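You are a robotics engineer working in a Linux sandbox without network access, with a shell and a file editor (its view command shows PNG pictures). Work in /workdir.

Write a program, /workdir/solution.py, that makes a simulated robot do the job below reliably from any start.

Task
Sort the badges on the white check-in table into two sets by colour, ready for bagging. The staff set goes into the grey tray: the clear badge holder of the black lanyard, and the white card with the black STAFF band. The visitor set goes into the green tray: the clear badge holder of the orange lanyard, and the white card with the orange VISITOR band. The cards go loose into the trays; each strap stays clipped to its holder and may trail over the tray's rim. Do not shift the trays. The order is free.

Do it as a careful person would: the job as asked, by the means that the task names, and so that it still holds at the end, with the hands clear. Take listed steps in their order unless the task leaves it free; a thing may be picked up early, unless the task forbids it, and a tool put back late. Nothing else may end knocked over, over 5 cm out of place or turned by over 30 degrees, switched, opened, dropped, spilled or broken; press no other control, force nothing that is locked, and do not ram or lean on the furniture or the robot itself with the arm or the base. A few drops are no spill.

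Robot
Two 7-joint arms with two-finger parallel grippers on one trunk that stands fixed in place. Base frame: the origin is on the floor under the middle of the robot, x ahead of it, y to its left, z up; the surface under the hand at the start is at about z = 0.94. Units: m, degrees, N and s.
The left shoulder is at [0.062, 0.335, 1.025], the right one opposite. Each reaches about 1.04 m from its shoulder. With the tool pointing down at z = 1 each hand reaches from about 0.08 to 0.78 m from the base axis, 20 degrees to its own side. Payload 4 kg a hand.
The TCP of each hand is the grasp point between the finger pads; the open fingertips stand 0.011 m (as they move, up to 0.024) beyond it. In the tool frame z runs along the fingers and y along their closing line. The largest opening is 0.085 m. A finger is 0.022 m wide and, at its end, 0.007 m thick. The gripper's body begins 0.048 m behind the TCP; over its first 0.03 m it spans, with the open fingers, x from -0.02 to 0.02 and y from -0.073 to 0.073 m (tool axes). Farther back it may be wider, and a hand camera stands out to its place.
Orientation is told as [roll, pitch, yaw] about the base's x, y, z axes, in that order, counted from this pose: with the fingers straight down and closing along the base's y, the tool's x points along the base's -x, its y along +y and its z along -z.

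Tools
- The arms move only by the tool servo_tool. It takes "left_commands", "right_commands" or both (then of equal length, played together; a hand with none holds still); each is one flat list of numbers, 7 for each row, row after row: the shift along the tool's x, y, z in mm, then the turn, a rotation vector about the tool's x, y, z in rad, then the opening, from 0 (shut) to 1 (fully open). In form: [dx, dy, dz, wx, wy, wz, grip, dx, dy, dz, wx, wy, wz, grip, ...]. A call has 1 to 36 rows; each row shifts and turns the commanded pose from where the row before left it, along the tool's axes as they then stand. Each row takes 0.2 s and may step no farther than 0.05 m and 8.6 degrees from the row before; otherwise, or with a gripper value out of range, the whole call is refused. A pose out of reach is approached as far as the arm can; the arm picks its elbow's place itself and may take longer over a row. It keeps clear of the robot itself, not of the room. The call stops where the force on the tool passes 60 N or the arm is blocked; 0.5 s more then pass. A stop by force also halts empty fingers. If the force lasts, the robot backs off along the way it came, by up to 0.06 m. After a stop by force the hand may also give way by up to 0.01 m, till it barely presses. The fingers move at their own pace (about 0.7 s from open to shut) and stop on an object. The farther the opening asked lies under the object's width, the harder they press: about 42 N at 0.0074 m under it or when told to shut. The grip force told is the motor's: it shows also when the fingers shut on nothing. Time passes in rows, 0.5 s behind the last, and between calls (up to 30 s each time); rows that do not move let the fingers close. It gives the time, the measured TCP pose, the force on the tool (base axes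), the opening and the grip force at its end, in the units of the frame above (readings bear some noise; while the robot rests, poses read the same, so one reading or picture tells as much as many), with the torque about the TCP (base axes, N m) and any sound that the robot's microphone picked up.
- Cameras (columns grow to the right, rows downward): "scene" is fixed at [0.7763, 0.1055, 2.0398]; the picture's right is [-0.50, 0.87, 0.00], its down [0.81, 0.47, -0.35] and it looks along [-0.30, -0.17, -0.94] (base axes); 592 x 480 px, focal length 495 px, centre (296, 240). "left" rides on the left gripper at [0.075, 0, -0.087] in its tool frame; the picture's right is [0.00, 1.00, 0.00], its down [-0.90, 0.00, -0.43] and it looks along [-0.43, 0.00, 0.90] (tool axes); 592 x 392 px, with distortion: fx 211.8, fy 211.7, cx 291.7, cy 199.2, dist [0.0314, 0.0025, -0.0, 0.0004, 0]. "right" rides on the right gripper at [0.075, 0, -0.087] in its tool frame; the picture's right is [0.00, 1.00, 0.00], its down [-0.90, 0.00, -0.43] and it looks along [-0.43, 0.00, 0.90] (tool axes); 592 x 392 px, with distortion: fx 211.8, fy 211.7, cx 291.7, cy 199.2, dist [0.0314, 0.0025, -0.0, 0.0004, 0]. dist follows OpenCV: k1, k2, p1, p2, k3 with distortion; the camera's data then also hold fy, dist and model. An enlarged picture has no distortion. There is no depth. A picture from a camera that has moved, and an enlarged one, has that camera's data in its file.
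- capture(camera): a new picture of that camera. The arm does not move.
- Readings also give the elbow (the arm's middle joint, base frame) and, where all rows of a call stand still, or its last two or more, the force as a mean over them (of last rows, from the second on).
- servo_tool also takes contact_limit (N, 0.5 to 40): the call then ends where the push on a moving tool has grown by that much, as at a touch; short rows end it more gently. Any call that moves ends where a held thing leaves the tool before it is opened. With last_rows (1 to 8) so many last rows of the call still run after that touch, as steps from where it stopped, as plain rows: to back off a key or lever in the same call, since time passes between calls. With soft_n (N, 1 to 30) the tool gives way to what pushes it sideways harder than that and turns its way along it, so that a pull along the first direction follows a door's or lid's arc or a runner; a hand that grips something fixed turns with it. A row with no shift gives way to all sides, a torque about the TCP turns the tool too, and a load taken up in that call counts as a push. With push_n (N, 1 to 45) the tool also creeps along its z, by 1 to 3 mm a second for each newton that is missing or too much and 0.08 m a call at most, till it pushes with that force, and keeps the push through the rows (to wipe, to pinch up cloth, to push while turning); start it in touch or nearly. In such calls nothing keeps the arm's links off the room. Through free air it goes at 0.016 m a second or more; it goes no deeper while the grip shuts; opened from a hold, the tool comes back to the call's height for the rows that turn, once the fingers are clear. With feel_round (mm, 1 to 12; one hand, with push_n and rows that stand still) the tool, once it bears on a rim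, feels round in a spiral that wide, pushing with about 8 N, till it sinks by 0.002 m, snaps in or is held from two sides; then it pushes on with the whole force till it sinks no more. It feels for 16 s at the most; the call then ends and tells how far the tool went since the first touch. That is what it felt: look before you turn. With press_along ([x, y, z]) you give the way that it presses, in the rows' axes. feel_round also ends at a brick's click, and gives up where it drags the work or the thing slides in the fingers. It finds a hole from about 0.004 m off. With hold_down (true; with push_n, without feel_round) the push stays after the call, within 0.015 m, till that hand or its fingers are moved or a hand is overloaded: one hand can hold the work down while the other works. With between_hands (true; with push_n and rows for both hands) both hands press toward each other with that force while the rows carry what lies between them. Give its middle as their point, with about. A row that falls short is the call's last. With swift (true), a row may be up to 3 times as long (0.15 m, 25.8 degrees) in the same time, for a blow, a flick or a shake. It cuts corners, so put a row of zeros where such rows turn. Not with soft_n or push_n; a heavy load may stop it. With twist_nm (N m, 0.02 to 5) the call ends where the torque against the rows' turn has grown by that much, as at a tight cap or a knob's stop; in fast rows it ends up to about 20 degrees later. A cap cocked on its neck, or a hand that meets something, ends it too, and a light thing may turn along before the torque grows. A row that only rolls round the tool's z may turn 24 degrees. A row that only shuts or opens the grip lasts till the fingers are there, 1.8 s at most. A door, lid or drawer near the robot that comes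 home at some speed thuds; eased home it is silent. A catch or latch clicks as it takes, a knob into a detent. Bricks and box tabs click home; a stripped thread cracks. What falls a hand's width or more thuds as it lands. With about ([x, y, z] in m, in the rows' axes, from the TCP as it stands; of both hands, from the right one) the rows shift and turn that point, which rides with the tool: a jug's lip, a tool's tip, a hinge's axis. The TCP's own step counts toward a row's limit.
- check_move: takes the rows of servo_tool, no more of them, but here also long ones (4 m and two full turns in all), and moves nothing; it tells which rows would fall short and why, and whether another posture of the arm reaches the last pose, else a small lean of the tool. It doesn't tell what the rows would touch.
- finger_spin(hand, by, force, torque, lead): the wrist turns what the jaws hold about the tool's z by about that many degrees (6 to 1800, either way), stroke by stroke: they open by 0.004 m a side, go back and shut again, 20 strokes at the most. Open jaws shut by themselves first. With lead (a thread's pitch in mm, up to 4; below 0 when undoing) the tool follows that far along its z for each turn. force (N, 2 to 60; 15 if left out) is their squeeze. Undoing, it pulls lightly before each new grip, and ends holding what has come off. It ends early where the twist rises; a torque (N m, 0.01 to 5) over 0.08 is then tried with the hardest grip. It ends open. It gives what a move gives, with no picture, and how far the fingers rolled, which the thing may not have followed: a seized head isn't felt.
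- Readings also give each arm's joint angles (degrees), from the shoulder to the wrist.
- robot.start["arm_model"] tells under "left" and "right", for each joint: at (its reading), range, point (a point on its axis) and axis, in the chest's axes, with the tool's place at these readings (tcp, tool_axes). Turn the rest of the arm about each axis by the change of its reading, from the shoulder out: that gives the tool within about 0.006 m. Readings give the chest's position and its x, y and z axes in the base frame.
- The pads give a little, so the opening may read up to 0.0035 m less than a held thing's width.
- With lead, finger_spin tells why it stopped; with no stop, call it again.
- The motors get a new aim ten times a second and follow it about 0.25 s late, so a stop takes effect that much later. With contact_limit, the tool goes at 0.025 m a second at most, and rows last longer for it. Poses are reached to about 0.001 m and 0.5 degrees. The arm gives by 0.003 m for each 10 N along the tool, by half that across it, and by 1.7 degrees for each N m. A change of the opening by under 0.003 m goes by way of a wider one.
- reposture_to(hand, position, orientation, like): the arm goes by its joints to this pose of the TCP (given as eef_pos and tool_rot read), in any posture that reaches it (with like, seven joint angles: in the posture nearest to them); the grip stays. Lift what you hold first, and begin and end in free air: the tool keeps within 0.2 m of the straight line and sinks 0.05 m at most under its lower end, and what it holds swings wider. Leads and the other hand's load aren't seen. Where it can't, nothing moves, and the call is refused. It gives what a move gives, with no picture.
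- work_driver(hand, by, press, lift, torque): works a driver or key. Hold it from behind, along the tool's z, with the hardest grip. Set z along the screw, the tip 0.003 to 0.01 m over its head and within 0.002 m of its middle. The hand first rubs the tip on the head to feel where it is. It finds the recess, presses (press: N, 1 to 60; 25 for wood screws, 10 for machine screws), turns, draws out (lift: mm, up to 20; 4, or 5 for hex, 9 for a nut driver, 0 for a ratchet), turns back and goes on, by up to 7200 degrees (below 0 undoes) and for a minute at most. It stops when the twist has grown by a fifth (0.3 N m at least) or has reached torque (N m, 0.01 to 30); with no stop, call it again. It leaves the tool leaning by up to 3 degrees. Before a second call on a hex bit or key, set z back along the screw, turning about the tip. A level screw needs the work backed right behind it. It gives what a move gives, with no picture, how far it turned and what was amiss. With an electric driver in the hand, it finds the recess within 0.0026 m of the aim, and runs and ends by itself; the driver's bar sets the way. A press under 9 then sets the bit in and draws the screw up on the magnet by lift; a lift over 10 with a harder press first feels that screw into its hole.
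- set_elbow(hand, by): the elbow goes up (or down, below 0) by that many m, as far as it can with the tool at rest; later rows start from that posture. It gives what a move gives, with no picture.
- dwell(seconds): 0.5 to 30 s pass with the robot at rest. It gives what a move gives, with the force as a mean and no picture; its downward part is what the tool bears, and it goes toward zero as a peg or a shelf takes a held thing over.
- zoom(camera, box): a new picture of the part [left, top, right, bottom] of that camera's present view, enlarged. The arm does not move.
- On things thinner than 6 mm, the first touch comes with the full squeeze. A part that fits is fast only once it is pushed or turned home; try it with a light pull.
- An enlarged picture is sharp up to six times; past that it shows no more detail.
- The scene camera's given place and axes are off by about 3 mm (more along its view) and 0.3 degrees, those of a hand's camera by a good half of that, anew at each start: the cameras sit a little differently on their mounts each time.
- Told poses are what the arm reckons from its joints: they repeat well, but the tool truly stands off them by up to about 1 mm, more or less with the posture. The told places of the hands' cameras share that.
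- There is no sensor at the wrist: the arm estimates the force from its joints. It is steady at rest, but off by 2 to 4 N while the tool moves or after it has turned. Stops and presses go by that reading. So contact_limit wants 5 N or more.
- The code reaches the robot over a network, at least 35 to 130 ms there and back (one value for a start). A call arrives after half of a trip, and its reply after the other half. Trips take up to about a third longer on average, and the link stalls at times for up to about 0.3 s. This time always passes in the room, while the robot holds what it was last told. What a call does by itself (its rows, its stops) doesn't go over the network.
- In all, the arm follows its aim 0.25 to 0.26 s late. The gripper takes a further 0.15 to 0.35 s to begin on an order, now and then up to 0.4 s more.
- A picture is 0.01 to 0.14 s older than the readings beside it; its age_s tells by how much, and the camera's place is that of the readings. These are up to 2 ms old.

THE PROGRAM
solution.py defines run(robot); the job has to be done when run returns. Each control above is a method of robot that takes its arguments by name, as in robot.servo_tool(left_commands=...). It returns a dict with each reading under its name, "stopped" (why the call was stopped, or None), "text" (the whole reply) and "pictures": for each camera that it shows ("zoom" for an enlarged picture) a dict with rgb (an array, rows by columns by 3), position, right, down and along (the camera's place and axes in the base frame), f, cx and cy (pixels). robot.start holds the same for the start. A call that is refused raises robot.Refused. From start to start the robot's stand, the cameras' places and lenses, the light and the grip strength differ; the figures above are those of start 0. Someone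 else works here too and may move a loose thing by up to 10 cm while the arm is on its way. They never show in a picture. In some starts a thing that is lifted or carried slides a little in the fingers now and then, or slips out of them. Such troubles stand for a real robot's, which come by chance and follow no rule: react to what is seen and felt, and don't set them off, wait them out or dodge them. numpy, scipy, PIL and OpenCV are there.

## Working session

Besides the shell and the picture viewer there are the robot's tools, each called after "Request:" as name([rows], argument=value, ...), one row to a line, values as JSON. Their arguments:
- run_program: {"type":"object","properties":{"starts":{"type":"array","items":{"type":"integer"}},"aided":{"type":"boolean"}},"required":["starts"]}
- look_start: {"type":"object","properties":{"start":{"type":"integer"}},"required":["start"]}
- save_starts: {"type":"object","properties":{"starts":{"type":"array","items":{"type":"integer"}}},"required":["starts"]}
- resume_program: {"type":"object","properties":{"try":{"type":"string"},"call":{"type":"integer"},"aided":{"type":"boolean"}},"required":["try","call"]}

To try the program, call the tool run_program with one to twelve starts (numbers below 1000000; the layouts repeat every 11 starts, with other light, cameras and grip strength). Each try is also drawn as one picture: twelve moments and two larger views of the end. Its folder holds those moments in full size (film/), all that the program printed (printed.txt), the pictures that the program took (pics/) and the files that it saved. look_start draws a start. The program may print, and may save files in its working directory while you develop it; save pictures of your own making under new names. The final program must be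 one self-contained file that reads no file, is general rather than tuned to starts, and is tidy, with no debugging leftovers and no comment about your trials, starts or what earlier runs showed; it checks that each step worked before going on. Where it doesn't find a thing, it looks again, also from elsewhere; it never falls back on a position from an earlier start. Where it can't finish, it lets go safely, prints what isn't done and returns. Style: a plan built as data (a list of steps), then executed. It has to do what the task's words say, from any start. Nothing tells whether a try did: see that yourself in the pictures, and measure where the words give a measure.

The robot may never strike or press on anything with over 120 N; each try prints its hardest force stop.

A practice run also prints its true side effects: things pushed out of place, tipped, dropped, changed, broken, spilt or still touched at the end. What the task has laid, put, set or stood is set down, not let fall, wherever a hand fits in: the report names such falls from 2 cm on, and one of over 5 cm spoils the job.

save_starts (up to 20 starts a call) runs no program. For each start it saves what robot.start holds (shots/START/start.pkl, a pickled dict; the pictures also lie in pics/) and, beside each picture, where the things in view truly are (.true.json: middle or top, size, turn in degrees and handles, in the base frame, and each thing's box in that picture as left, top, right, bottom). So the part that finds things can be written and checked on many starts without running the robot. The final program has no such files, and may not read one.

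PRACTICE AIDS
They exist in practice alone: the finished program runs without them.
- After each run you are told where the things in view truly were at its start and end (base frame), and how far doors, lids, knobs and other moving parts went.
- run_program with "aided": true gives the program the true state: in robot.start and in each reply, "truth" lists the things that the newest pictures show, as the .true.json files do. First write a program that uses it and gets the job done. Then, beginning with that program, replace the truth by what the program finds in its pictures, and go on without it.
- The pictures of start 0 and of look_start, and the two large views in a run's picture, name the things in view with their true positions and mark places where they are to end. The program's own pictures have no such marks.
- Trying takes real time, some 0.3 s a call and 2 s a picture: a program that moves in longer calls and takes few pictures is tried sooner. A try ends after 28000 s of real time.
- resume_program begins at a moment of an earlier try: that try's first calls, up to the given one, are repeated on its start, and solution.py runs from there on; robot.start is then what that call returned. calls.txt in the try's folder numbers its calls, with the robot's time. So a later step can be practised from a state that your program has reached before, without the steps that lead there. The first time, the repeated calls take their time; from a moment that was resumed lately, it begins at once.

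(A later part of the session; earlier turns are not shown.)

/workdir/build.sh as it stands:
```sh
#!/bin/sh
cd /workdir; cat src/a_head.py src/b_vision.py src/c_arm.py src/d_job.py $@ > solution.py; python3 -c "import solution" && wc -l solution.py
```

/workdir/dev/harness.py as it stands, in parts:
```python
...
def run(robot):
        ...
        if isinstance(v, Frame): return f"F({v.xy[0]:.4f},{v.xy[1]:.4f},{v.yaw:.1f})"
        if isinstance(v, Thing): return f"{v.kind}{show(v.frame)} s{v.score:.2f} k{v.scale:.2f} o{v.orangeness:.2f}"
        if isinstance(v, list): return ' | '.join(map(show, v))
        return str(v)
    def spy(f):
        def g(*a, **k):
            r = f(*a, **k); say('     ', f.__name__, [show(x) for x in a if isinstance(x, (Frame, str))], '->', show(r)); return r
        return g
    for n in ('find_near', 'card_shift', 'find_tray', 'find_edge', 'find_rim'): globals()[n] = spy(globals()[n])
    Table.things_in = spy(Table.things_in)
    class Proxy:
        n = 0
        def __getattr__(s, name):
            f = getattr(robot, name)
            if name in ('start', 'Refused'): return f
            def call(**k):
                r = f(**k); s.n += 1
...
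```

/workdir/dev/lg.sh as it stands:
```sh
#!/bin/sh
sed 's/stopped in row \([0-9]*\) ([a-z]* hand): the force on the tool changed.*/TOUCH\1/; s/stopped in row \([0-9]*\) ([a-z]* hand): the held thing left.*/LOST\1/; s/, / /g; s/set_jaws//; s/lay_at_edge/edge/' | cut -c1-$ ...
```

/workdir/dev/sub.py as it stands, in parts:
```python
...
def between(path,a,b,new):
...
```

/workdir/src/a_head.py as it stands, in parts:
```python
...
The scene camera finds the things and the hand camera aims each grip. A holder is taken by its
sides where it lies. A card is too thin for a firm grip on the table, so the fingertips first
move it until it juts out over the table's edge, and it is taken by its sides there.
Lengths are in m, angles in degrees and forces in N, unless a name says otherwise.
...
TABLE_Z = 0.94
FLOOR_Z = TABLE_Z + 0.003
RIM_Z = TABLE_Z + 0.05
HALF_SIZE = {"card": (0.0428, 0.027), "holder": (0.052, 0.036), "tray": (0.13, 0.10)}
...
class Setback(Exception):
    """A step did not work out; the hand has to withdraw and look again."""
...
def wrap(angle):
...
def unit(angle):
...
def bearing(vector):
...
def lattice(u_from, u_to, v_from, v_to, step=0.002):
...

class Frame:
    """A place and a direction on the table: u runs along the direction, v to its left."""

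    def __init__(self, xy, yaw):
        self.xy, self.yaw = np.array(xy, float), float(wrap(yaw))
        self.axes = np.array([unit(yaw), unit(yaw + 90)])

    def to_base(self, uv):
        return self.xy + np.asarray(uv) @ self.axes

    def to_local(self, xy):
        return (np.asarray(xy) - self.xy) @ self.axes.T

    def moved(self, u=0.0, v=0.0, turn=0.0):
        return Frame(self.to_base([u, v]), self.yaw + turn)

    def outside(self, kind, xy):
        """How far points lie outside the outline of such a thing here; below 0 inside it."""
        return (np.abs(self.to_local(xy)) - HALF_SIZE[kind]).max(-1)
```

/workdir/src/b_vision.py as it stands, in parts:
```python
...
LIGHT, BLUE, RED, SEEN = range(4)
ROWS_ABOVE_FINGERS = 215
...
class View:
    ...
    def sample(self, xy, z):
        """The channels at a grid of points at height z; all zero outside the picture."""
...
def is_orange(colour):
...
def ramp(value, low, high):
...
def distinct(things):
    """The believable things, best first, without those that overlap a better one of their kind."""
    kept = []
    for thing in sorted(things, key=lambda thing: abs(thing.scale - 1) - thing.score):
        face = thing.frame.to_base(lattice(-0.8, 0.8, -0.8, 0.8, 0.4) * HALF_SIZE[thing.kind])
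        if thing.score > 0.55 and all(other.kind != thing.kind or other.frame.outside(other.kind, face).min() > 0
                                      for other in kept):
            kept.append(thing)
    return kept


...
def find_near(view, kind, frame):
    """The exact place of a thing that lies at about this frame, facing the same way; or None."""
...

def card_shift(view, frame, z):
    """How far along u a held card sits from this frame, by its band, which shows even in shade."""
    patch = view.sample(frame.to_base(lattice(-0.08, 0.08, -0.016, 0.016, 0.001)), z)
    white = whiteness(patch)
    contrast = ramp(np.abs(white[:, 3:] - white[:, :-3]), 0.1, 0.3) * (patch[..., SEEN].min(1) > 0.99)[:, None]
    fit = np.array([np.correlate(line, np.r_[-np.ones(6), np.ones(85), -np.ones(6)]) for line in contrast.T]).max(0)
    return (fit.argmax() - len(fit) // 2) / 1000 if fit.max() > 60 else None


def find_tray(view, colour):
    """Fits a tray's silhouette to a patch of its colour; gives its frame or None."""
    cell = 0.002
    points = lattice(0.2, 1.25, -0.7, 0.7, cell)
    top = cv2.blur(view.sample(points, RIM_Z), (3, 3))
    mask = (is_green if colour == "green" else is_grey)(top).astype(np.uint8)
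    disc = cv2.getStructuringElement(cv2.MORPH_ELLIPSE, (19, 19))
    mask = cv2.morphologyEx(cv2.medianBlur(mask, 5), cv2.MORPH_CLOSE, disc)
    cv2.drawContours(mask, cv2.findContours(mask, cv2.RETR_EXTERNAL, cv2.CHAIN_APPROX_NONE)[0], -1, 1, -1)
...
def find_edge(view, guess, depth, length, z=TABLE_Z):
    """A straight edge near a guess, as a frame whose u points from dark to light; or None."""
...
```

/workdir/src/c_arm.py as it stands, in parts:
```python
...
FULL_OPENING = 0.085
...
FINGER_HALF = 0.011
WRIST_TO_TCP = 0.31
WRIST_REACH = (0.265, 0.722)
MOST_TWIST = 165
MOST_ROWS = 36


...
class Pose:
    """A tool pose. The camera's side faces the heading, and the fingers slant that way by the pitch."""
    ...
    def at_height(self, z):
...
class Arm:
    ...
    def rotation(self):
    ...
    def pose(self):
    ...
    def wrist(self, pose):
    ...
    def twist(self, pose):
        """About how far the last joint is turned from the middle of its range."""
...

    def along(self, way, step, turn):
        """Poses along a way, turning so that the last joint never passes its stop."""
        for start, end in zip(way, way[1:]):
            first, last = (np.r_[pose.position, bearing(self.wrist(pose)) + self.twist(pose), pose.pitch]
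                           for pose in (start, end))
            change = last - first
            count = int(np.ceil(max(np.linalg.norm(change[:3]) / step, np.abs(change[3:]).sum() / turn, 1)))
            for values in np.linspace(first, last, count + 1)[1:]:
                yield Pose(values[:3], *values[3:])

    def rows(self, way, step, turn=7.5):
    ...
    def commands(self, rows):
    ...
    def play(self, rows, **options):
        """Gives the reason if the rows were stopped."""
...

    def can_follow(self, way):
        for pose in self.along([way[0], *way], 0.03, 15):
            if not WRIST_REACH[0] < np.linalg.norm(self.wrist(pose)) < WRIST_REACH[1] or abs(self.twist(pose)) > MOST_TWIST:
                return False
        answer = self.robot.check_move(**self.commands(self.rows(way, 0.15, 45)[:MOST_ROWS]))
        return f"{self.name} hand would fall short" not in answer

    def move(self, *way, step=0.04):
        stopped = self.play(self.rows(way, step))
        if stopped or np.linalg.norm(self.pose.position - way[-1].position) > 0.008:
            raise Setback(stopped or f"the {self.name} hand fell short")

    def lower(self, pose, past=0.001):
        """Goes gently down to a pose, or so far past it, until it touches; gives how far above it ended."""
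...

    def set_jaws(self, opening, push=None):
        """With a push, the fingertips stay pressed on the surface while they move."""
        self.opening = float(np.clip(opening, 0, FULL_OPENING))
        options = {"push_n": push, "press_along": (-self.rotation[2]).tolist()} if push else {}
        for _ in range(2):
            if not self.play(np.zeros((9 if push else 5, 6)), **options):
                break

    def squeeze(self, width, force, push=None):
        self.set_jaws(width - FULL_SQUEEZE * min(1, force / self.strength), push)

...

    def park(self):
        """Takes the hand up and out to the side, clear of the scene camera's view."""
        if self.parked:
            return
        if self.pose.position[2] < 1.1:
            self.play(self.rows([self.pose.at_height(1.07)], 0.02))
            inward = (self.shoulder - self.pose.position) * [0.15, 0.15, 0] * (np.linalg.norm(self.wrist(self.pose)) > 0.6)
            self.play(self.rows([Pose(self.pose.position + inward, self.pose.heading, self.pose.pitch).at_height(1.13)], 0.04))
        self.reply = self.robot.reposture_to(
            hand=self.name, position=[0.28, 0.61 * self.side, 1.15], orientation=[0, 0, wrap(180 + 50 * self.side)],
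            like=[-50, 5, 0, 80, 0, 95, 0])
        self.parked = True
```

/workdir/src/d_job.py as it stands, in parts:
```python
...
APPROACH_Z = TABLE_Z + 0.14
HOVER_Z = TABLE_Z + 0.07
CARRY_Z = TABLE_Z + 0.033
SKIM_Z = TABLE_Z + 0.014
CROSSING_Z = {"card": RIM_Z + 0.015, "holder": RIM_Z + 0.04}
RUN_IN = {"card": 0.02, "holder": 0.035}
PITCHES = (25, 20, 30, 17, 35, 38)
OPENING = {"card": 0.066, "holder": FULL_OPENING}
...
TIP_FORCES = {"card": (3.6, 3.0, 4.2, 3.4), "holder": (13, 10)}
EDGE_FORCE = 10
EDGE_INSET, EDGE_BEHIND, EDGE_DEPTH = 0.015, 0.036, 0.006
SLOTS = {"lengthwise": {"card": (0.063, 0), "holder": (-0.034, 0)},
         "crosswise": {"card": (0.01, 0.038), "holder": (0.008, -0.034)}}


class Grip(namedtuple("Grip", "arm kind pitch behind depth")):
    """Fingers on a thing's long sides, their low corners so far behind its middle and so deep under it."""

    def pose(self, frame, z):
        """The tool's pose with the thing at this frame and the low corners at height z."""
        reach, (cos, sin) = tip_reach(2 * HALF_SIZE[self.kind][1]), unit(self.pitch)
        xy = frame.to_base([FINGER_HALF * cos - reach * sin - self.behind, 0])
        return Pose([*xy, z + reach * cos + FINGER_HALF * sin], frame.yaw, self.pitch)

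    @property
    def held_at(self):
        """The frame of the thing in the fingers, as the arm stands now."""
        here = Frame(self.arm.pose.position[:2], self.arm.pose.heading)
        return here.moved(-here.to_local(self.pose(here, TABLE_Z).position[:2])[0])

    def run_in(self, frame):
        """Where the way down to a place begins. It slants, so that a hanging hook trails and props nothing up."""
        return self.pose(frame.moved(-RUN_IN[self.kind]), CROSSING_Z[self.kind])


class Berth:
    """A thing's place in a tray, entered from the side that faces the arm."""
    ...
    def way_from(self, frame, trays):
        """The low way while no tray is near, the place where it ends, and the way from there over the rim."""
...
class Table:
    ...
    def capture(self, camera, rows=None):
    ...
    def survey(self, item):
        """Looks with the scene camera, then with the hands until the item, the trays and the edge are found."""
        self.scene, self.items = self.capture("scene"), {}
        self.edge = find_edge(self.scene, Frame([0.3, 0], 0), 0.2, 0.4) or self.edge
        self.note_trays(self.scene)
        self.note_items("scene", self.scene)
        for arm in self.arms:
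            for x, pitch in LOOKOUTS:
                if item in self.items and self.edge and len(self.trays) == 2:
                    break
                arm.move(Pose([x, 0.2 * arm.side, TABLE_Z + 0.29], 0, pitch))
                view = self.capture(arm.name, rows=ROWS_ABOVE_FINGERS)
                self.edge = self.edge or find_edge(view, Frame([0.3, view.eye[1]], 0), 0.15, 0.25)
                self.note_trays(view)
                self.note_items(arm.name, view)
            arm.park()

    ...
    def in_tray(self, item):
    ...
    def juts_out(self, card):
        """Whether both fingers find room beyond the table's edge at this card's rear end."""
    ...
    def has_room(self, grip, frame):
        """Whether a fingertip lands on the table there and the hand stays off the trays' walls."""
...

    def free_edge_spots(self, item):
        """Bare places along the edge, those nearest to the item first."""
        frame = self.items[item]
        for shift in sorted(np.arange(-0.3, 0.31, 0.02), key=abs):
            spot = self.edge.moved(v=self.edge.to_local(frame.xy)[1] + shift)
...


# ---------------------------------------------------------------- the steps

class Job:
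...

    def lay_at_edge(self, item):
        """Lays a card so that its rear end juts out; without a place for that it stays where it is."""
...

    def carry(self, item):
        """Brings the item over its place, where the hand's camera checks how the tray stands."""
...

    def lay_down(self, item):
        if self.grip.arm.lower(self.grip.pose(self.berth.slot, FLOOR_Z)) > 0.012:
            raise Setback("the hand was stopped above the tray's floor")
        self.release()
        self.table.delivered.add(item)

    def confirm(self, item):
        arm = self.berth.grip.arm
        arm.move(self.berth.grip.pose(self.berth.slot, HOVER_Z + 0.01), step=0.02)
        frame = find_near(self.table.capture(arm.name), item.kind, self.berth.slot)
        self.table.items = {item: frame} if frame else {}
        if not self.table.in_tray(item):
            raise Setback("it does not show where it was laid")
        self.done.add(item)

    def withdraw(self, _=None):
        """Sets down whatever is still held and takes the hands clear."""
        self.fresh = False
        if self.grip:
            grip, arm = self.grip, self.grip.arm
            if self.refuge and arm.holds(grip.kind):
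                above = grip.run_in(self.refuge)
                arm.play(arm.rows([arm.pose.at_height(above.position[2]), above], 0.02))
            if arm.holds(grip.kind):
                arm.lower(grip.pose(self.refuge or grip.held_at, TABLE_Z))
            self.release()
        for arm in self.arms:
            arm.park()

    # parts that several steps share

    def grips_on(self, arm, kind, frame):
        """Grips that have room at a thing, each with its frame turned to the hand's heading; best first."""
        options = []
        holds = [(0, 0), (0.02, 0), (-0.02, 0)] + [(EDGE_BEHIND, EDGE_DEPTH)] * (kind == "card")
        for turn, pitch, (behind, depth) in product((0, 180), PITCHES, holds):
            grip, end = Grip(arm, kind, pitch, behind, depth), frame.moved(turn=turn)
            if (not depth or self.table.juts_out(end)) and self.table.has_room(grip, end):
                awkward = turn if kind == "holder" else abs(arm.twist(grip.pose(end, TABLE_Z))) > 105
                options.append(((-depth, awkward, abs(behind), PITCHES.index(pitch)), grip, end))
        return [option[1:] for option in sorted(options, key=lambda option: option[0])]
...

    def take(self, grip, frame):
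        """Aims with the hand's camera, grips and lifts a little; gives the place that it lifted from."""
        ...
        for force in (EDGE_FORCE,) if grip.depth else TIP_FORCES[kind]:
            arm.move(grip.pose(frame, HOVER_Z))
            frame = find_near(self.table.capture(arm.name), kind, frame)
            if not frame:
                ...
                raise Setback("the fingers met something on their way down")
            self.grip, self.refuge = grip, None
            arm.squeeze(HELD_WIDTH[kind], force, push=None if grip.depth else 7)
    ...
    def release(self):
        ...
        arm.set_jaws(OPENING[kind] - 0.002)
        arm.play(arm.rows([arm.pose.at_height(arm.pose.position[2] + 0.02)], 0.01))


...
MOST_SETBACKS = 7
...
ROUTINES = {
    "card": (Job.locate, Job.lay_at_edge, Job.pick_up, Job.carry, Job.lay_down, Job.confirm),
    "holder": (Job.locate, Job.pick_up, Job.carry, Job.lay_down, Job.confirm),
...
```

```bash
cd /workdir && cp -r src dev/src_v1 && python3 - <<'EOF'
from dev.sub import sub, between
sub('src/a_head.py', [("""A card is too thin for a firm grip on the table, so the fingertips first
move it until it juts out over the table's edge, and it is taken by its sides there.""", """A card is too thin for a firm grip on the table, so the fingertips first
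slide it until it juts out over the table's edge, and it is taken by its sides there."""),
("""class Frame:""", """def face(kind):
    \"\"\"A grid of points all over a thing.\"\"\"
    return lattice(-1, 1, -1, 1, 0.2) * HALF_SIZE[kind]


class Frame:""")])
between('src/b_vision.py', 'def card_shift', 'def find_tray', '')
sub('src/b_vision.py', [("""        face = thing.frame.to_base(lattice(-0.8, 0.8, -0.8, 0.8, 0.4) * HALF_SIZE[thing.kind])
        if thing.score > 0.55 and all(other.kind != thing.kind or other.frame.outside(other.kind, face).min() > 0
""", """        core = thing.frame.to_base(0.8 * face(thing.kind))
        if thing.score > 0.55 and all(other.kind != thing.kind or other.frame.outside(other.kind, core).min() > 0
""")])

sub('src/c_arm.py', [("WRIST_REACH = (0.265, 0.722)\nMOST_TWIST = 165\n", "EASY_REACH, FULL_REACH = (0.29, 0.68), (0.265, 0.722)\nEASY_TWIST, FULL_TWIST = 135, 165\n"),
("""    def along(self, way, step, turn):""", """    def within_reach(self, pose):
        \"\"\"The pose, drawn in toward the shoulder if the arm would be stretched out for it.\"\"\"
        x, y, z = self.wrist(pose)
        excess = np.hypot(x, y) - np.sqrt(max(EASY_REACH[1] ** 2 - z ** 2, 0))
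        return Pose(pose.position - max(excess, 0) * np.r_[unit(bearing([x, y])), 0], pose.heading, pose.pitch)

    def along(self, way, step, turn):""")])
between('src/c_arm.py', '    def can_follow', '    def move(', '''    def strain(self, way):
        """How near a way takes the arm to its limits: 0 when it is at ease, 1 when it reaches them."""
        poses = list(self.along([way[0], *way], 0.05, 20))
        reach = np.interp([np.linalg.norm(self.wrist(pose)) for pose in poses], sorted(EASY_REACH + FULL_REACH), [1, 0, 0, 1])
        return max(reach.max(), ramp(max(abs(self.twist(pose)) for pose in poses), EASY_TWIST, FULL_TWIST))

    def can_follow(self, way):
        if self.strain(way) >= 1:
            return False
        answer = self.robot.check_move(**self.commands(self.rows(way, 0.15, 45)[:MOST_ROWS]))
        return f"{self.name} hand would fall short" not in answer

''')
between('src/c_arm.py', '    def set_jaws', '    def squeeze', '''    def pressing(self, push):
        return {"push_n": push, "press_along": (-self.rotation[2]).tolist()} if push else {}

    def wipe(self, way, push):
        """Follows a way along the surface that the fingertips touch, pressing on it."""
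        level = [pose.at_height(self.pose.position[2]) for pose in way]
        return self.play([[0] * 6] * 6 + self.rows(level, 0.008, 6), **self.pressing(push))

    def lift(self, height):
        self.play(self.rows([self.pose.at_height(self.pose.position[2] + height)], 0.01))

    def set_jaws(self, opening, push=None):
        """With a push, the fingertips stay pressed on the surface while they move."""
        self.opening = float(np.clip(opening, 0, FULL_OPENING))
        for _ in range(2):
            if not self.play(np.zeros((9 if push else 5, 6)), **self.pressing(push)):
                break

''')
between('src/c_arm.py', '    def park', '', '''    def park(self):
        """Takes the hand up and out to the side, clear of the scene camera's view."""
        if self.parked:
            return
        rest = Pose([0.28, 0.61 * self.side, 1.15], 50 * self.side, 0)
        clear = self.pose.at_height(max(self.pose.position[2], RIM_Z + 0.035))
        self.play(self.rows([clear, self.within_reach(clear.at_height(1.13))], 0.025))
        for _ in range(2):
            try:
                self.reply = self.robot.reposture_to(hand=self.name, position=rest.position.tolist(),
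                                                     orientation=[0, 0, wrap(rest.heading + 180)], like=REST_POSTURE)
                break
            except self.robot.Refused:
                self.play(self.rows([Pose([0.45, 0.3 * self.side, 1.15], 0, 0), rest], 0.04))
        self.parked = True


''')
sub('src/c_arm.py', [("MOST_ROWS = 36\n", "REST_POSTURE = [-50, 5, 0, 80, 0, 95, 0]\nMOST_ROWS = 36\n")])

J = 'src/d_job.py'
sub(J, [("SKIM_Z = TABLE_Z + 0.014\n", ""),
('RUN_IN = {"card": 0.02, "holder": 0.035}\n', 'RUN_IN = 0.035\n'),
('CROSSING_Z = {"card": RIM_Z + 0.015,', 'CROSSING_Z = {"card": RIM_Z + 0.015,'),
("EDGE_FORCE = 10\n", "EDGE_FORCE = 10\nSLIDE_FORCE, SLIDE_OPENING, TURNING_INSET = 16, 0.06, 0.055\n"),
('''        """Where the way down to a place begins. It slants, so that a hanging hook trails and props nothing up."""
        return self.pose(frame.moved(-RUN_IN[self.kind]), CROSSING_Z[self.kind])
''', '''        """Where the way down to a place begins."""
        return self.pose(frame.moved(-RUN_IN), CROSSING_Z[self.kind])

    def set_down(self, frame, z):
        """Gives the gap that is left. A holder's hanging hook is first tipped over, or it would prop it up."""
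        if self.kind == "card":
            return self.arm.lower(self.pose(frame, z))
        for ahead in (0.008, 0.022):
            tipping = [self.pose(frame.moved(-RUN_IN), z + 0.031), self.pose(frame.moved(ahead), z + 0.021)]
            if self.arm.play(self.arm.rows(tipping, 0.005), contact_limit=10):
                return self.arm.pose.position[2] - self.pose(frame, z).position[2]
            gap = self.arm.lower(self.pose(frame, z))
            if gap < 0.007:
                break
        return gap
''')])
between(J, '    def free_edge_spots', '# ---------------------------------------------------------------- the steps', '''    def slide_cost(self, item, spot):
        """Grows with the way of a card to a spot at the edge and with straps in it; infinite if it is barred."""
        card, turning = self.items[item], spot.moved(TURNING_INSET)
        places = [Frame(xy, card.yaw) for xy in np.linspace(card.xy, turning.xy, 12)[1:]]
        places += [turning.moved(turn=turn) for turn in (45, 90, 135)] + [turning, spot.moved(EDGE_INSET)]
        swept = np.vstack([place.to_base(1.1 * face("card")) for place in places])
        colour = self.scene.sample(swept, TABLE_Z)
        ahead = (card.outside("card", swept) > 0.006) & (self.edge.to_local(swept)[..., 0] > 0.01)
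        solids = [(other.kind, place) for other, place in self.items.items() if other != item]
        solids += [("tray", tray) for tray in self.trays.values()]
        if any((place.outside(kind, swept[ahead]) < 0.008).any() for kind, place in solids):
            return np.inf
        cluttered = ((colour[..., LIGHT] < -0.7) | is_orange(colour) | (colour[..., SEEN] < 0.99))[ahead]
        return np.linalg.norm(turning.xy - card.xy) / 0.2 + 2 * cluttered.any() + cluttered.sum() / 50


''')
between(J, '    def lay_at_edge', '    def carry(', '''    def slide_to_edge(self, item):
        """Turns a card square to the edge and draws it out over it; without a way there it stays where it is."""
        card = self.table.items[item]
        if self.setbacks[item] >= MOST_SETBACKS - 1 or any(plan.grip.depth for plan in self.plans_for(item, card)):
            return
        touch, across, spot, turn = next(self.slides_for(item), [None] * 4)
        if not touch:
            return
        arm = touch.arm
        arm.opening = SLIDE_OPENING
        arm.move(touch.pose(spot, APPROACH_Z), touch.pose(spot.moved(-0.02), HOVER_Z + 0.02))
        spot = find_edge(self.table.capture(arm.name, ROWS_ABOVE_FINGERS), spot, 0.025, 0.1)
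        if not spot or abs(wrap(spot.yaw - self.table.edge.yaw)) > 4:
            raise Setback("the hand's camera does not show the table's edge")
        self.table.edge = spot
        for inset in (TURNING_INSET, EDGE_INSET):
            across = self.slide(touch, across, spot.moved(inset, turn=turn))
        self.table.items[item] = spot.moved(EDGE_INSET)

    def pick_up(self, item):
        plan = next(self.plans_for(item, self.table.items[item]), None)
        if not plan:
            raise Setback("no hand has the room and the reach to take it to its tray")
        if plan.grip.arm.parked:
            self.park()
            plan.grip.arm.move(plan.grip.pose(plan.frame, APPROACH_Z))
        self.table.items[item] = self.take(plan.grip, plan.frame)

''')
between(J, '    def lay_down', '    def take(', '''    def lay_down(self, item):
        if self.grip.set_down(self.berth.slot, FLOOR_Z) > 0.02:
            raise Setback("the hand was stopped above the tray's floor")
        self.release()
        self.table.delivered.add(item)

    def confirm(self, item):
        grip, slot = self.berth.grip, self.berth.slot
        grip.arm.move(grip.run_in(slot), step=0.02)
        frame = find_near(self.table.capture(grip.arm.name), item.kind, slot)
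        self.table.items = {item: frame} if frame else {}
        if not self.table.in_tray(item):
            raise Setback("it does not show where it was laid")
        self.done.add(item)

    def withdraw(self, _=None):
        """Sets down whatever is still held and takes the hands clear."""
        self.fresh = False
        if self.grip:
            grip, arm = self.grip, self.grip.arm
            if self.refuge and arm.holds(grip.kind):
                above = grip.run_in(self.refuge)
                arm.play(arm.rows([arm.pose.at_height(above.position[2]), above], 0.02))
            if arm.holds(grip.kind):
                grip.set_down(self.refuge or grip.held_at, TABLE_Z)
            self.release()
        self.park()

    # choosing how to go about it

    def ranked_plans(self, item, frame, holds):
        """The grips that have room at an item and the reach to its tray, best first."""
        plans, trays = [], self.table.trays
        arms = sorted(self.arms, key=lambda arm: np.linalg.norm(arm.shoulder[:2] - trays[item.tray].xy))
        for arm, turn, pitch, (behind, depth) in product(arms, (0, 180), PITCHES, holds):
            grip, end = Grip(arm, item.kind, pitch, behind, depth), frame.moved(turn=turn)
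            if (not depth or self.table.juts_out(end)) and self.table.has_room(grip, end):
                low, _, high = Berth(trays[item.tray], grip).way_from(end, trays.values())
                way = [grip.pose(end, HOVER_Z), grip.pose(end, TABLE_Z - 0.01), *low, *high]
                strain, hook_ahead = arm.strain(way), item.kind == "holder" and turn != 0
                if strain < 1:
                    rank = (-depth, hook_ahead, abs(behind), arms.index(arm), strain + PITCHES.index(pitch) / 20)
                    plans.append(GripPlan(rank, strain, grip, end, way))
        return sorted(plans, key=lambda plan: plan.rank)

    def plans_for(self, item, frame):
        holds = [(0, 0), (0.02, 0), (-0.02, 0)] + [EDGE_HOLD] * (item.kind == "card")
        return (plan for plan in self.ranked_plans(item, frame, holds) if plan.grip.arm.can_follow(plan.way))

    def slides_for(self, item):
        """Ways to slide a card to a spot at the edge from which it can be taken to its tray, best first."""
        table, card, spots = self.table, self.table.items[item], []
        for shift in np.arange(-0.3, 0.31, 0.025):
            spot = table.edge.moved(v=table.edge.to_local(card.xy)[1] + shift)
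            cost = table.slide_cost(item, spot)
            if cost < np.inf:
                plans = self.ranked_plans(item, spot.moved(EDGE_INSET - 0.005), [EDGE_HOLD])
                spots += [(cost + plan.strain, spot, plan) for plan in plans[:1]]
        for _, spot, plan in sorted(spots, key=lambda entry: entry[0]):
            if not plan.grip.arm.can_follow(plan.way):
                continue
            slides = []
            for arm, pitch, first, last in product(self.arms, (0, 15, 30), (-90, 90), (-90, 90)):
                touch, across = Grip(arm, "card", pitch, 0 if pitch else FINGER_HALF, 0), card.moved(turn=first)
                way = [touch.pose(across, HOVER_Z), *touch.slide_way(across, spot.moved(EDGE_INSET, turn=last))]
                swing = abs(arm.twist(way[-1]) - arm.twist(way[-2]))
                if table.has_room(touch, across):
                    cost = arm.strain(way) + (arm is not plan.grip.arm) + pitch / 100 + swing / 90 + abs(arm.twist(way[0])) / 360
                    slides.append((cost + abs(arm.twist(way[-1])) / 360, way, (touch, across, spot, last)))
            for _, way, slide in sorted(slides, key=lambda entry: entry[0]):
                if slide[0].arm.can_follow(way):
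                    yield slide

    # parts that several steps share

    def park(self):
        for arm in self.arms:
            arm.park()

    def aim(self, grip, frame, turn=0):
        """Looks from above at a thing that lies so turned to a frame; gives the corrected frame."""
        grip.arm.move(grip.pose(frame, HOVER_Z))
        seen = find_near(self.table.capture(grip.arm.name), grip.kind, frame.moved(turn=turn))
        if not seen:
            raise Setback("it is no longer where it was seen")
        return seen.moved(turn=-turn)

    def descend(self, grip, frame):
        if all(tray.outside("tray", frame.xy) > 0.1 for tray in self.table.trays.values()):
            grip.arm.move(grip.pose(frame, TABLE_Z + 0.03), grip.pose(frame, TABLE_Z + 0.01), step=0.02)
        else:
            grip.arm.move(grip.pose(frame, HOVER_Z))
        gap = grip.arm.lower(grip.pose(frame, TABLE_Z - grip.depth), past=0.001 if grip.depth else 0.012)
        if gap > (0.003 if grip.depth else 0.007):
            raise Setback("the fingers met something on their way down")

    def slide(self, touch, across, goal):
        across = self.aim(touch, across, turn=90)
        self.descend(touch, across)
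        stopped = touch.arm.wipe(touch.slide_way(across, goal), SLIDE_FORCE)
        touch.arm.lift(0.025)
        if stopped:
            raise Setback(stopped)
        return goal

''')
between(J, '            arm.move(grip.pose(frame, HOVER_Z))\n            frame = find_near', '            self.grip, self.refuge = grip, None', '''            frame = self.aim(grip, frame)
            self.descend(grip, frame)
''')
sub(J, [("        arm.play(arm.rows([arm.pose.at_height(arm.pose.position[2] + 0.02)], 0.01))\n", "        arm.lift(0.02)\n"),
("Job.lay_at_edge", "Job.slide_to_edge"),
("""            for arm in self.arms:
                arm.park()
            self.table.survey(item)""", """            self.park()
            self.table.survey(item)"""),
("EDGE_INSET, EDGE_BEHIND, EDGE_DEPTH = 0.015, 0.036, 0.006\n", "EDGE_INSET, EDGE_BEHIND, EDGE_DEPTH = 0.015, 0.036, 0.006\nEDGE_HOLD = (EDGE_BEHIND, EDGE_DEPTH)\n"),
("class Grip(namedtuple", 'GripPlan = namedtuple("GripPlan", "rank strain grip frame way")\n\n\nclass Grip(namedtuple'),
("    def run_in(self", '''    def slide_way(self, frame, goal):
        """Straight along the table first, then the turn on the spot."""
        return [self.pose(place, TABLE_Z) for place in (frame, Frame(goal.xy, frame.yaw), goal)]

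    def run_in(self'''),
])
sub('dev/harness.py', [("'card_shift', ", "")])
sub('dev/lg.sh', [("s/lay_at_edge/edge/", "s/slide_to_edge/edge/")])
EOF
./build.sh dev/harness.py
```

```text
1046 solution.py
```

Request:
run_program(starts=[20,22], aided=true)

```text
start 20: the program ran to its end; ended at 328 s after 259 calls; force stops 0; side effects: none; picture: runs/017_start20/film.png
truly, at the start (base frame, m): long black lanyard's badge holder middle [0.575, -0.24, 0.942], turned -81.0 degrees; packed tray middle [0.87, -0.12, 0.965], turned 0.0 degrees; orange lanyard's badge holder middle [0.335, 0.02, 0.942], turned -180.0 degrees; returns tray middle [0.78, 0.22, 0.965], turned -90.0 degrees; access card middle [0.39, 0.15, 0.94], turned -90.0 degrees; access card middle [0.39, 0.27, 0.94], turned -90.0 degrees; snap hook middle [0.383, 0.012, 0.943], turned to -71.0 degrees (shut -76.0, open 75.0); swivel ring middle [0.389, -0.008, 0.944], turned to -0.0 degrees (shut 0.0, open 360.0); tape crimp middle [0.396, -0.026, 0.943], turned to 8.8 degrees (shut -170.0, open 170.0); orange lanyard middle [0.388, -0.089, 0.945], its own corners [[0.391, -0.044, 0.941], [0.41, -0.038, 0.943], [0.392, -0.044, 0.943], [0.41, -0.038, 0.941]], 76% lying open; tape crimp middle [0.569, -0.147, 0.942], turned to -5.9 degrees (shut -170.0, open 170.0)
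truly, at the end (base frame, m): long black lanyard's badge holder middle [0.879, -0.155, 0.945], turned -1.0 degrees; packed tray middle [0.87, -0.12, 0.965], turned 0.0 degrees; orange lanyard's badge holder middle [0.745, 0.22, 0.945], turned 0.0 degrees; returns tray middle [0.779, 0.22, 0.965], turned -90.0 degrees; access card middle [0.88, -0.082, 0.943], turned 1.0 degrees; access card middle [0.84, 0.222, 0.944], turned -179.0 degrees
truly, parts that move: snap hook turns from -76 (shut) to 75 (open) degrees: -71 at the start, -75.9 to -70.7 on the way, -75.9 at the end; swivel ring turns from 0 (shut) to 360 (open) degrees: -0 at the start, -0 to 21 on the way, 0 at the end; tape crimp turns from -170 (shut) to 170 (open) degrees: 8.8 at the start, 8.8 to 8.8 on the way, 8.8 at the end; tape crimp turns from -170 (shut) to 170 (open) degrees: -5.9 at the start, -5.9 to -5.9 on the way, -5.9 at the end; snap hook turns from -76 (shut) to 75 (open) degrees: -71 at the start, -71 to -71 on the way, -71 at the end; swivel ring turns from 0 (shut) to 360 (open) degrees: -0 at the start, -0 to -0 on the way, -0 at the end; swivel ring turns from 0 (shut) to 360 (open) degrees: -0 at the start, -0 to -0 on the way, -0 at the end; snap hook turns from -75 (shut) to 75 (open) degrees: -9.3 at the start, -9.3 to -9.3 on the way, -9.3 at the end
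VISITOR card, slide_to_edge: stopped in row 2 (left hand): the held thing left the tool; the commanded pose is now the measured one

start 22: the program ran to its end; ended at 294 s after 252 calls; force stops 0; side effects: none; picture: runs/017_start22/film.png
truly, at the start (base frame, m): long black lanyard's badge holder middle [0.476, -0.29, 0.942], turned -81.0 degrees; packed tray middle [0.77, -0.17, 0.965], turned 0.0 degrees; orange lanyard's badge holder middle [0.235, -0.03, 0.942], turned -180.0 degrees; returns tray middle [0.68, 0.17, 0.965], turned -90.0 degrees; access card middle [0.29, 0.1, 0.94], turned -90.0 degrees; access card middle [0.29, 0.22, 0.94], turned -90.0 degrees; orange lanyard middle [0.288, -0.139, 0.945], its own corners [[0.291, -0.094, 0.941], [0.31, -0.088, 0.943], [0.292, -0.094, 0.943], [0.31, -0.087, 0.941]], 76% lying open; tape crimp middle [0.296, -0.076, 0.943], turned to 8.8 degrees (shut -170.0, open 170.0); swivel ring middle [0.289, -0.058, 0.944], turned to -0.0 degrees (shut 0.0, open 360.0); snap hook middle [0.283, -0.038, 0.943], turned to -71.0 degrees (shut -76.0, open 75.0); tape crimp middle [0.469, -0.197, 0.942], turned to -5.9 degrees (shut -170.0, open 170.0); swivel ring middle [0.469, -0.216, 0.943], turned to -0.0 degrees (shut 0.0, open 360.0); snap hook middle [0.469, -0.237, 0.943], turned to -9.3 degrees (shut -75.0, open 75.0); long black lanyard middle [0.576, -0.088, 0.943], its own corners [[0.479, -0.181, 0.941], [0.479, -0.181, 0.943], [0.459, -0.181, 0.943], [0.459, -0.181, 0.941]], 61% lying open
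truly, at the end (base frame, m): long black lanyard's badge holder middle [0.777, -0.205, 0.945], turned 1.0 degrees; packed tray middle [0.77, -0.17, 0.965], turned 0.0 degrees; orange lanyard's badge holder middle [0.646, 0.168, 0.945], turned 2.0 degrees; returns tray middle [0.68, 0.171, 0.965], turned -90.0 degrees; access card middle [0.782, -0.132, 0.943], turned 1.0 degrees; access card middle [0.74, 0.169, 0.944], turned -177.0 degrees; check-in sign middle [0.67, 0.497, 0.961], turned -88.0 degrees
truly, parts that move: tape crimp turns from -170 (shut) to 170 (open) degrees: 8.8 at the start, 8.8 to 8.8 on the way, 8.8 at the end; swivel ring turns from 0 (shut) to 360 (open) degrees: -0 at the start, -0 to -0 on the way, -0 at the end; snap hook turns from -76 (shut) to 75 (open) degrees: -71 at the start, -71 to -71 on the way, -71 at the end; tape crimp turns from -170 (shut) to 170 (open) degrees: -5.9 at the start, -5.9 to -5.9 on the way, -5.9 at the end; swivel ring turns from 0 (shut) to 360 (open) degrees: -0 at the start, -0 to -0 on the way, -0 at the end; snap hook turns from -75 (shut) to 75 (open) degrees: -9.3 at the start, -9.3 to -9.3 on the way, -9.3 at the end; snap hook turns from -76 (shut) to 75 (open) degrees: -71 at the start, -75.9 to -70.4 on the way, -75.9 at the end; tape crimp turns from -170 (shut) to 170 (open) degrees: -5.9 at the start, -74.7 to 124.1 on the way, 124.1 at the end
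```

```bash
cd /workdir && grep -vE "find_tray|things_in" runs/017_start20/log.txt | dev/lg.sh 330 | sed "s/('long b'[^)]*)//; s/('orange'[^)]*)//; s/('packed'[^)]*)//; s/('return'[^)]*)//; s/ t[0-9.]* / /" | cut -c1-175 | sed -n 8,112p; tail -n1 runs/017_start20/log.txt
```

```text
8 prepare>park r p[0.2803 -0.6098 1.1501] r[0.0 -0.2 130.0] F[4.8 -3.6 0.3] w0.0851 g0.0 q[-47 6 6 81 0 93 3] 
9 locate>survey>capture scene [    ('access' [0.39 0.15 0.94] -90.0 0) ('access' [0.39 0.27 0.94] -90.0 0)]
      find_edge ['F(0.3000,0.0000,0.0)'] -> F(0.2967,0.0000,0.2)
18 edge><genexpr>><genexpr>>can_follow r ok
19 edge><genexpr>><genexpr>>can_follow r ok
20 edge><genexpr>><genexpr>>can_follow r ok
21 edge><genexpr>><genexpr>>can_follow r ok
22 edge><genexpr>><genexpr>>can_follow r ok
23 edge><genexpr>><genexpr>>can_follow r ok
24 edge><genexpr>><genexpr>>can_follow r ok
25 edge>slides_for>can_follow r ok
26 edge>slides_for>can_follow r ok
27 edge>move r p[0.2761 0.1494 1.0483] r[0.1 0.0 -179.8] F[6.1 -6.4 -1.9] w0.0605 g0.1 q[40 40 -56 64 32 91 -88] 
28 edge>capture right [    ('access' [0.39 0.15 0.94] -90.0 0) ('access' [0.39 0.27 0.94] -90.0 0)]
      find_edge ['F(0.2962,0.1496,0.2)'] -> F(0.2998,0.1497,-0.1)
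29 edge>slide>aim>move r p[0.385 0.1496 1.0297] r[0.1 -0.3 -179.8] F[2.9 -6.1 -0.6] w0.0605 g0.1 q[36 48 -54 51 36 94 -75] 
30 edge>slide>aim>capture right [    ('access' [0.39 0.15 0.94] -90.0 0) ('access' [0.39 0.27 0.94] -90.0 0)]
      find_near ['card' 'F(0.3858,0.1499,90.4)'] -> F(0.3898,0.1487,89.9)
31 edge>slide>descend>move r p[0.3908 0.1492 0.9699] r[0.2 0.1 -179.8] F[3.5 -4.6 -1.5] w0.0605 g0.0 q[34 50 -52 60 37 86 -77] 
32 edge>slide>descend>lower r p[0.3905 0.1492 0.9595] r[-0.2 0.3 179.9] F[0.1 -1.9 1.4] w0.0605 g0.3 q[34 50 -53 62 38 84 -79] TOUCH9
33 edge>slide>wipe r p[0.3543 0.152 0.959] r[0.3 0.6 -90.4] F[-1.0 1.6 16.3] w0.0616 g4.9 q[31 54 -67 67 48 86 1] 
34 edge>slide>lift r p[0.3542 0.15 0.9586] r[-0.2 0.2 -90.5] F[-0.5 0.8 1.3] w0.0752 g0.1 q[31 54 -67 66 48 87 1] LOST3
35 edge>slide>aim>move r p[0.3548 0.15 1.0313] r[0.2 0.2 -89.9] F[-0.1 2.3 0.2] w0.0596 g0.2 q[34 50 -68 57 46 96 5] 
36 edge>slide>aim>capture right [    ('access' [0.354 0.149 0.94] -2.0 0) ('access' [0.39 0.27 0.94] -90.0 0)]
      find_near ['card' 'F(0.3548,0.1496,179.9)'] -> F(0.3552,0.1491,178.0)
37 edge>slide>descend>move r p[0.3552 0.1487 0.9702] r[-0.2 -0.2 -92.1] F[-1.2 1.4 1.7] w0.0596 g0.1 q[32 52 -66 65 46 88 1] 
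38 edge>slide>descend>lower r p[0.3545 0.149 0.9596] r[0.0 0.0 -92.1] F[1.0 0.3 0.0] w0.0596 g0.2 q[31 53 -66 66 47 87 0] TOUCH10
39 edge>slide>wipe r p[0.3176 0.1509 0.9581] r[1.0 0.6 -90.3] F[4.0 0.7 14.9] w0.0623 g6.2 q[32 51 -66 72 47 84 -4] 
40 edge>slide>lift r p[0.3159 0.1499 0.9606] r[-0.9 0.1 -89.7] F[0.4 -0.5 0.8] w0.0605 g0.0 q[32 51 -66 70 45 85 -2] LOST3
41 pick_up><genexpr>>can_follow r ok
42 pick_up>take>aim>move r p[0.2758 0.1498 1.0325] r[0.0 34.9 180.0] F[-0.3 -1.7 -0.6] w0.066 g0.0 q[62 32 -38 84 54 81 -110] 
43 pick_up>take>aim>capture right [    ('access' [0.318 0.152 0.94] 0.0 0) ('access' [0.39 0.27 0.94] -90.0 0)]
      find_near ['card' 'F(0.3148,0.1496,-0.1)'] -> F(0.3171,0.1504,0.9)
44 pick_up>take>descend>move r p[0.2787 0.1493 0.9729] r[0.0 35.0 -179.4] F[0.3 -1.2 0.3] w0.066 g0.0 q[62 35 -37 90 58 75 -117] 
45 pick_up>take>descend>lower r p[0.2789 0.1503 0.9649] r[-0.1 35.0 -178.9] F[0.6 -0.6 -1.0] w0.066 g0.0 q[62 36 -36 91 59 74 -118] 
46 pick_up>take>descend>lower r p[0.2783 0.1494 0.9556] r[-0.1 34.9 -179.0] F[0.9 0.6 0.3] w0.066 g0.0 q[62 36 -36 92 59 73 -119] 
47 pick_up>take>squeeze> r p[0.2782 0.1495 0.9558] r[-0.1 34.9 -179.5] F[-0.1 -0.2 0.2] w0.0541 g18.6 q[63 36 -36 92 59 73 -119] 
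48 pick_up>take r p[0.2786 0.1501 0.9753] r[0.2 35.2 -179.0] F[0.6 -0.1 -1.2] w0.0541 g14.9 q[63 35 -36 90 58 75 -117] 
49 carry>capture scene [    ('access' [0.319 0.15 0.958] 1.0 3) ('access' [0.39 0.27 0.94] -90.0 0)]
50 carry>convey>move r p[0.61 -0.0808 0.9956] r[-0.1 35.2 -179.1] F[-0.2 0.5 1.7] w0.0541 g14.6 q[10 29 -34 95 57 44 -73] 
51 carry>convey>move r p[0.8024 -0.0808 1.0271] r[0.0 34.9 -179.6] F[1.1 0.3 -0.7] w0.0541 g14.4 q[11 51 -36 49 51 60 -44] 
52 carry>capture right [    ('access' [0.843 -0.08 1.01] 1.0 3) ('access' [0.39 0.27 0.94] -90.0 0)]
      find_edge ['F(0.9657,-0.1164,0.5)'] -> F(0.9688,-0.1163,-0.0)
      find_edge ['F(0.8490,-0.2475,-89.5)'] -> F(0.8490,-0.2504,-90.3)
      find_edge ['F(0.8465,0.0125,90.5)'] -> F(0.8466,0.0078,89.8)
      find_rim ['F(0.8658,-0.1173,0.5)'] -> F(0.8688,-0.1211,0.5)
53 carry>convey>move r p[0.8041 -0.0838 1.0281] r[0.0 34.9 -179.6] F[1.1 0.8 -0.5] w0.0541 g14.7 q[10 51 -36 49 50 60 -43] 
54 lay_down>set_down>lower r p[0.8413 -0.0839 0.9746] r[0.1 35.0 -179.6] F[-1.4 -0.1 1.0] w0.0541 g14.3 q[11 58 -34 43 51 57 -42] 
55 lay_down>set_down>lower r p[0.8398 -0.0828 0.9657] r[0.0 35.1 -179.2] F[0.5 0.7 1.2] w0.0541 g14.0 q[11 58 -34 45 51 55 -42] 
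56 lay_down>release> r p[0.8395 -0.0828 0.965] r[0.0 35.1 -179.2] F[1.0 0.5 -0.4] w0.0644 g0.0 q[11 58 -34 45 51 55 -42] 
57 lay_down>release>lift r p[0.8393 -0.0831 0.9842] r[-0.1 35.0 -179.2] F[-0.4 -0.6 -1.8] w0.0644 g0.1 q[11 57 -35 43 50 58 -40] 
58 confirm>move r p[0.8049 -0.0839 1.0286] r[0.1 35.2 -179.7] F[-0.2 0.7 -0.5] w0.0644 g0.0 q[10 51 -36 49 51 60 -44] 
59 confirm>capture right [    ('access' [0.88 -0.082 0.943] 1.0 0) ('access' [0.39 0.27 0.94] -90.0 0)]
      find_near ['card' 'F(0.8785,-0.0830,0.5)'] -> F(0.8808,-0.0837,0.8)
60 locate>park>park r p[0.7694 -0.0999 1.1302] r[0.1 35.2 -179.7] F[1.2 -1.2 -0.7] w0.0644 g0.0 q[10 43 -38 44 46 70 -38] 
61 locate>park>park r p[0.2793 -0.6096 1.1501] r[-0.2 0.1 129.9] F[1.7 0.8 0.0] w0.0644 g0.0 q[-52 6 0 82 0 93 2] 
62 locate>survey>capture scene [    ('access' [0.88 -0.082 0.943] 1.0 0) ('access' [0.39 0.27 0.94] -90.0 0)]
      find_edge ['F(0.3000,0.0000,0.0)'] -> F(0.2967,0.0000,0.2)
71 edge><genexpr>><genexpr>>can_follow l ok
72 edge><genexpr>><genexpr>>can_follow l ok
73 edge><genexpr>><genexpr>>can_follow l ok
74 edge><genexpr>><genexpr>>can_follow l ok
75 edge><genexpr>><genexpr>>can_follow l ok
76 edge><genexpr>><genexpr>>can_follow l ok
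77 edge><genexpr>><genexpr>>can_follow l ok
78 edge><genexpr>><genexpr>>can_follow l ok
79 edge><genexpr>><genexpr>>can_follow l ok
80 edge><genexpr>><genexpr>>can_follow l ok
81 edge><genexpr>><genexpr>>can_follow l ok
82 edge><genexpr>><genexpr>>can_follow l ok
83 edge><genexpr>><genexpr>>can_follow l ok
84 edge><genexpr>><genexpr>>can_follow l ok
85 edge><genexpr>><genexpr>>can_follow l ok
86 edge><genexpr>><genexpr>>can_follow l ok
87 edge><genexpr>><genexpr>>can_follow l ok
88 edge><genexpr>><genexpr>>can_follow l ok
89 edge><genexpr>><genexpr>>can_follow l ok
90 edge><genexpr>><genexpr>>can_follow l ok
91 edge><genexpr>><genexpr>>can_follow l ok
92 edge><genexpr>><genexpr>>can_follow l ok
93 edge><genexpr>><genexpr>>can_follow l ok
94 edge><genexpr>><genexpr>>can_follow l ok
95 edge><genexpr>><genexpr>>can_follow l ok
96 edge><genexpr>><genexpr>>can_follow l ok
97 edge><genexpr>><genexpr>>can_follow l ok
98 edge><genexpr>><genexpr>>can_follow l ok
99 edge><genexpr>><genexpr>>can_follow l ok
100 edge><genexpr>><genexpr>>can_follow l ok
101 edge>slides_for>can_follow l ok
102 edge>slides_for>can_follow l ok
103 edge>move l p[0.2754 0.1691 1.0494] r[-0.2 0.1 -179.7] F[-2.9 1.1 3.2] w0.0605 g0.1 q[-16 -5 -47 109 -4 74 -30] 
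104 edge>capture left [    ('access' [0.88 -0.082 0.943] 1.0 0) ('access' [0.39 0.27 0.94] -90.0 0)]
      find_edge ['F(0.2961,0.1695,0.2)'] -> F(0.2992,0.1695,0.1)
105 edge>slide>aim>move l p[0.3864 0.2703 1.0298] r[0.2 -0.1 179.8] F[-0.9 -0.1 3.8] w0.0605 g0.1 q[-23 7 -36 104 4 71 -15] 
106 edge>slide>aim>capture left [    ('access' [0.88 -0.082 0.943] 1.0 0) ('access' [0.39 0.27 0.94] -90.0 0)]
      find_near ['card' 'F(0.3855,0.2698,90.1)'] -> F(0.3884,0.2695,89.8)
107 edge>slide>descend>move l p[0.3877 0.2686 0.97] r[0.1 -0.1 179.7] F[-1.7 0.4 4.7] w0.0605 g0.1 q[-22 12 -38 111 8 60 -20] 
108 edge>slide>descend>lower l p[0.389 0.2693 0.9599] r[0.0 0.1 179.8] F[-0.1 0.4 1.3] w0.0591 g0.0 q[-22 13 -38 112 9 58 -20] TOUCH9
109 edge>slide>wipe l p[0.3888 0.2688 0.9594] r[0.0 0.2 179.7] F[-1.1 -0.5 4.3] w0.0612 g1.7 q[-22 13 -38 112 9 58 -20] LOST2
110 edge>slide>lift l p[0.3884 0.2689 0.9826] r[0.0 0.2 179.8] F[-0.7 -0.2 -0.3] w0.0605 g0.1 q[-22 11 -38 110 8 62 -19] 
111 withdraw>park>park l p[0.3889 0.2695 1.1298] r[0.0 0.2 179.8] F[-1.3 0.8 -0.1] w0.0605 g0.1 q[-24 4 -37 88 3 89 -13] 
112 withdraw>park>park l p[0.2798 0.6097 1.1503] r[0.0 0.2 -129.9] F[0.6 0.5 -1.3] w0.0605 g0.1 q[-56 6 -4 81 0 93 2] 
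113 locate>survey>capture scene [    ('access' [0.88 -0.082 0.943] 1.0 0) ('access' [0.39 0.268 0.94] -90.0 0)]
      find_edge ['F(0.3000,0.0000,0.0)'] -> F(0.2967,0.0000,0.2)
122 edge><genexpr>><genexpr>>can_follow l ok
cpu 55.885945976
```

```bash
cd /workdir && python3 - <<'EOF'
from dev.sub import sub, between
between('src/c_arm.py', '    def wipe', '    def set_jaws', '''    def glide(self, pose, push=None):
        """Moves the empty hand. Pressed fingertips feel like a hold, so a stop for its loss is passed over."""
        for _ in range(5):
            stopped = self.play([[0] * 6] * (6 if push else 0) + self.rows([pose], 0.008, 6), **self.pressing(push))
            if "left the tool" not in (stopped or ""):
                break
        return stopped

    def wipe(self, way, push):
        """Follows a way along the surface that the fingertips touch; gives the reason if it was stopped."""
        return next(filter(None, (self.glide(pose.at_height(self.pose.position[2]), push) for pose in way)), None)

    def lift(self, height):
        self.glide(self.pose.at_height(self.pose.position[2] + height))

''')
J = 'src/d_job.py'
sub(J, [("any(plan.grip.depth for plan in self.plans_for(item, card))", "any(self.plans_for(item, card, [EDGE_HOLD]))"),
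("next(self.plans_for(item, self.table.items[item]), None)", "next(self.plans_for(item, self.table.items[item], HOLDS[item.kind]), None)"),
("""    def plans_for(self, item, frame):
        holds = [(0, 0), (0.02, 0), (-0.02, 0)] + [EDGE_HOLD] * (item.kind == "card")
""", """    def plans_for(self, item, frame, holds):
"""),
("EDGE_HOLD = (EDGE_BEHIND, EDGE_DEPTH)\n", 'EDGE_HOLD, TIP_HOLDS = (EDGE_BEHIND, EDGE_DEPTH), [(0, 0), (0.02, 0), (-0.02, 0)]\nHOLDS = {"card": [EDGE_HOLD, *TIP_HOLDS], "holder": TIP_HOLDS}\n'),
("touch.arm.wipe(touch.slide_way(across, goal), SLIDE_FORCE)", "touch.arm.wipe(touch.slide_way(across, goal), SLIDE_FORCE)"),
('''        """Straight along the table first, then the turn on the spot."""
        return [self.pose(place, TABLE_Z) for place in (frame, Frame(goal.xy, frame.yaw), goal)]
''', '''        """A wide turn is left until the goal, where there is room for it."""
        places = [Frame(goal.xy, frame.yaw), goal] if abs(wrap(goal.yaw - frame.yaw)) > 15 else [goal]
        return [self.pose(place, TABLE_Z) for place in places]
'''),
("swing = abs(arm.twist(way[-1]) - arm.twist(way[-2]))", "swing = abs(arm.twist(way[-1]) - arm.twist(way[0]))"),
])
EOF
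./build.sh dev/harness.py
```

```text
1054 solution.py
```

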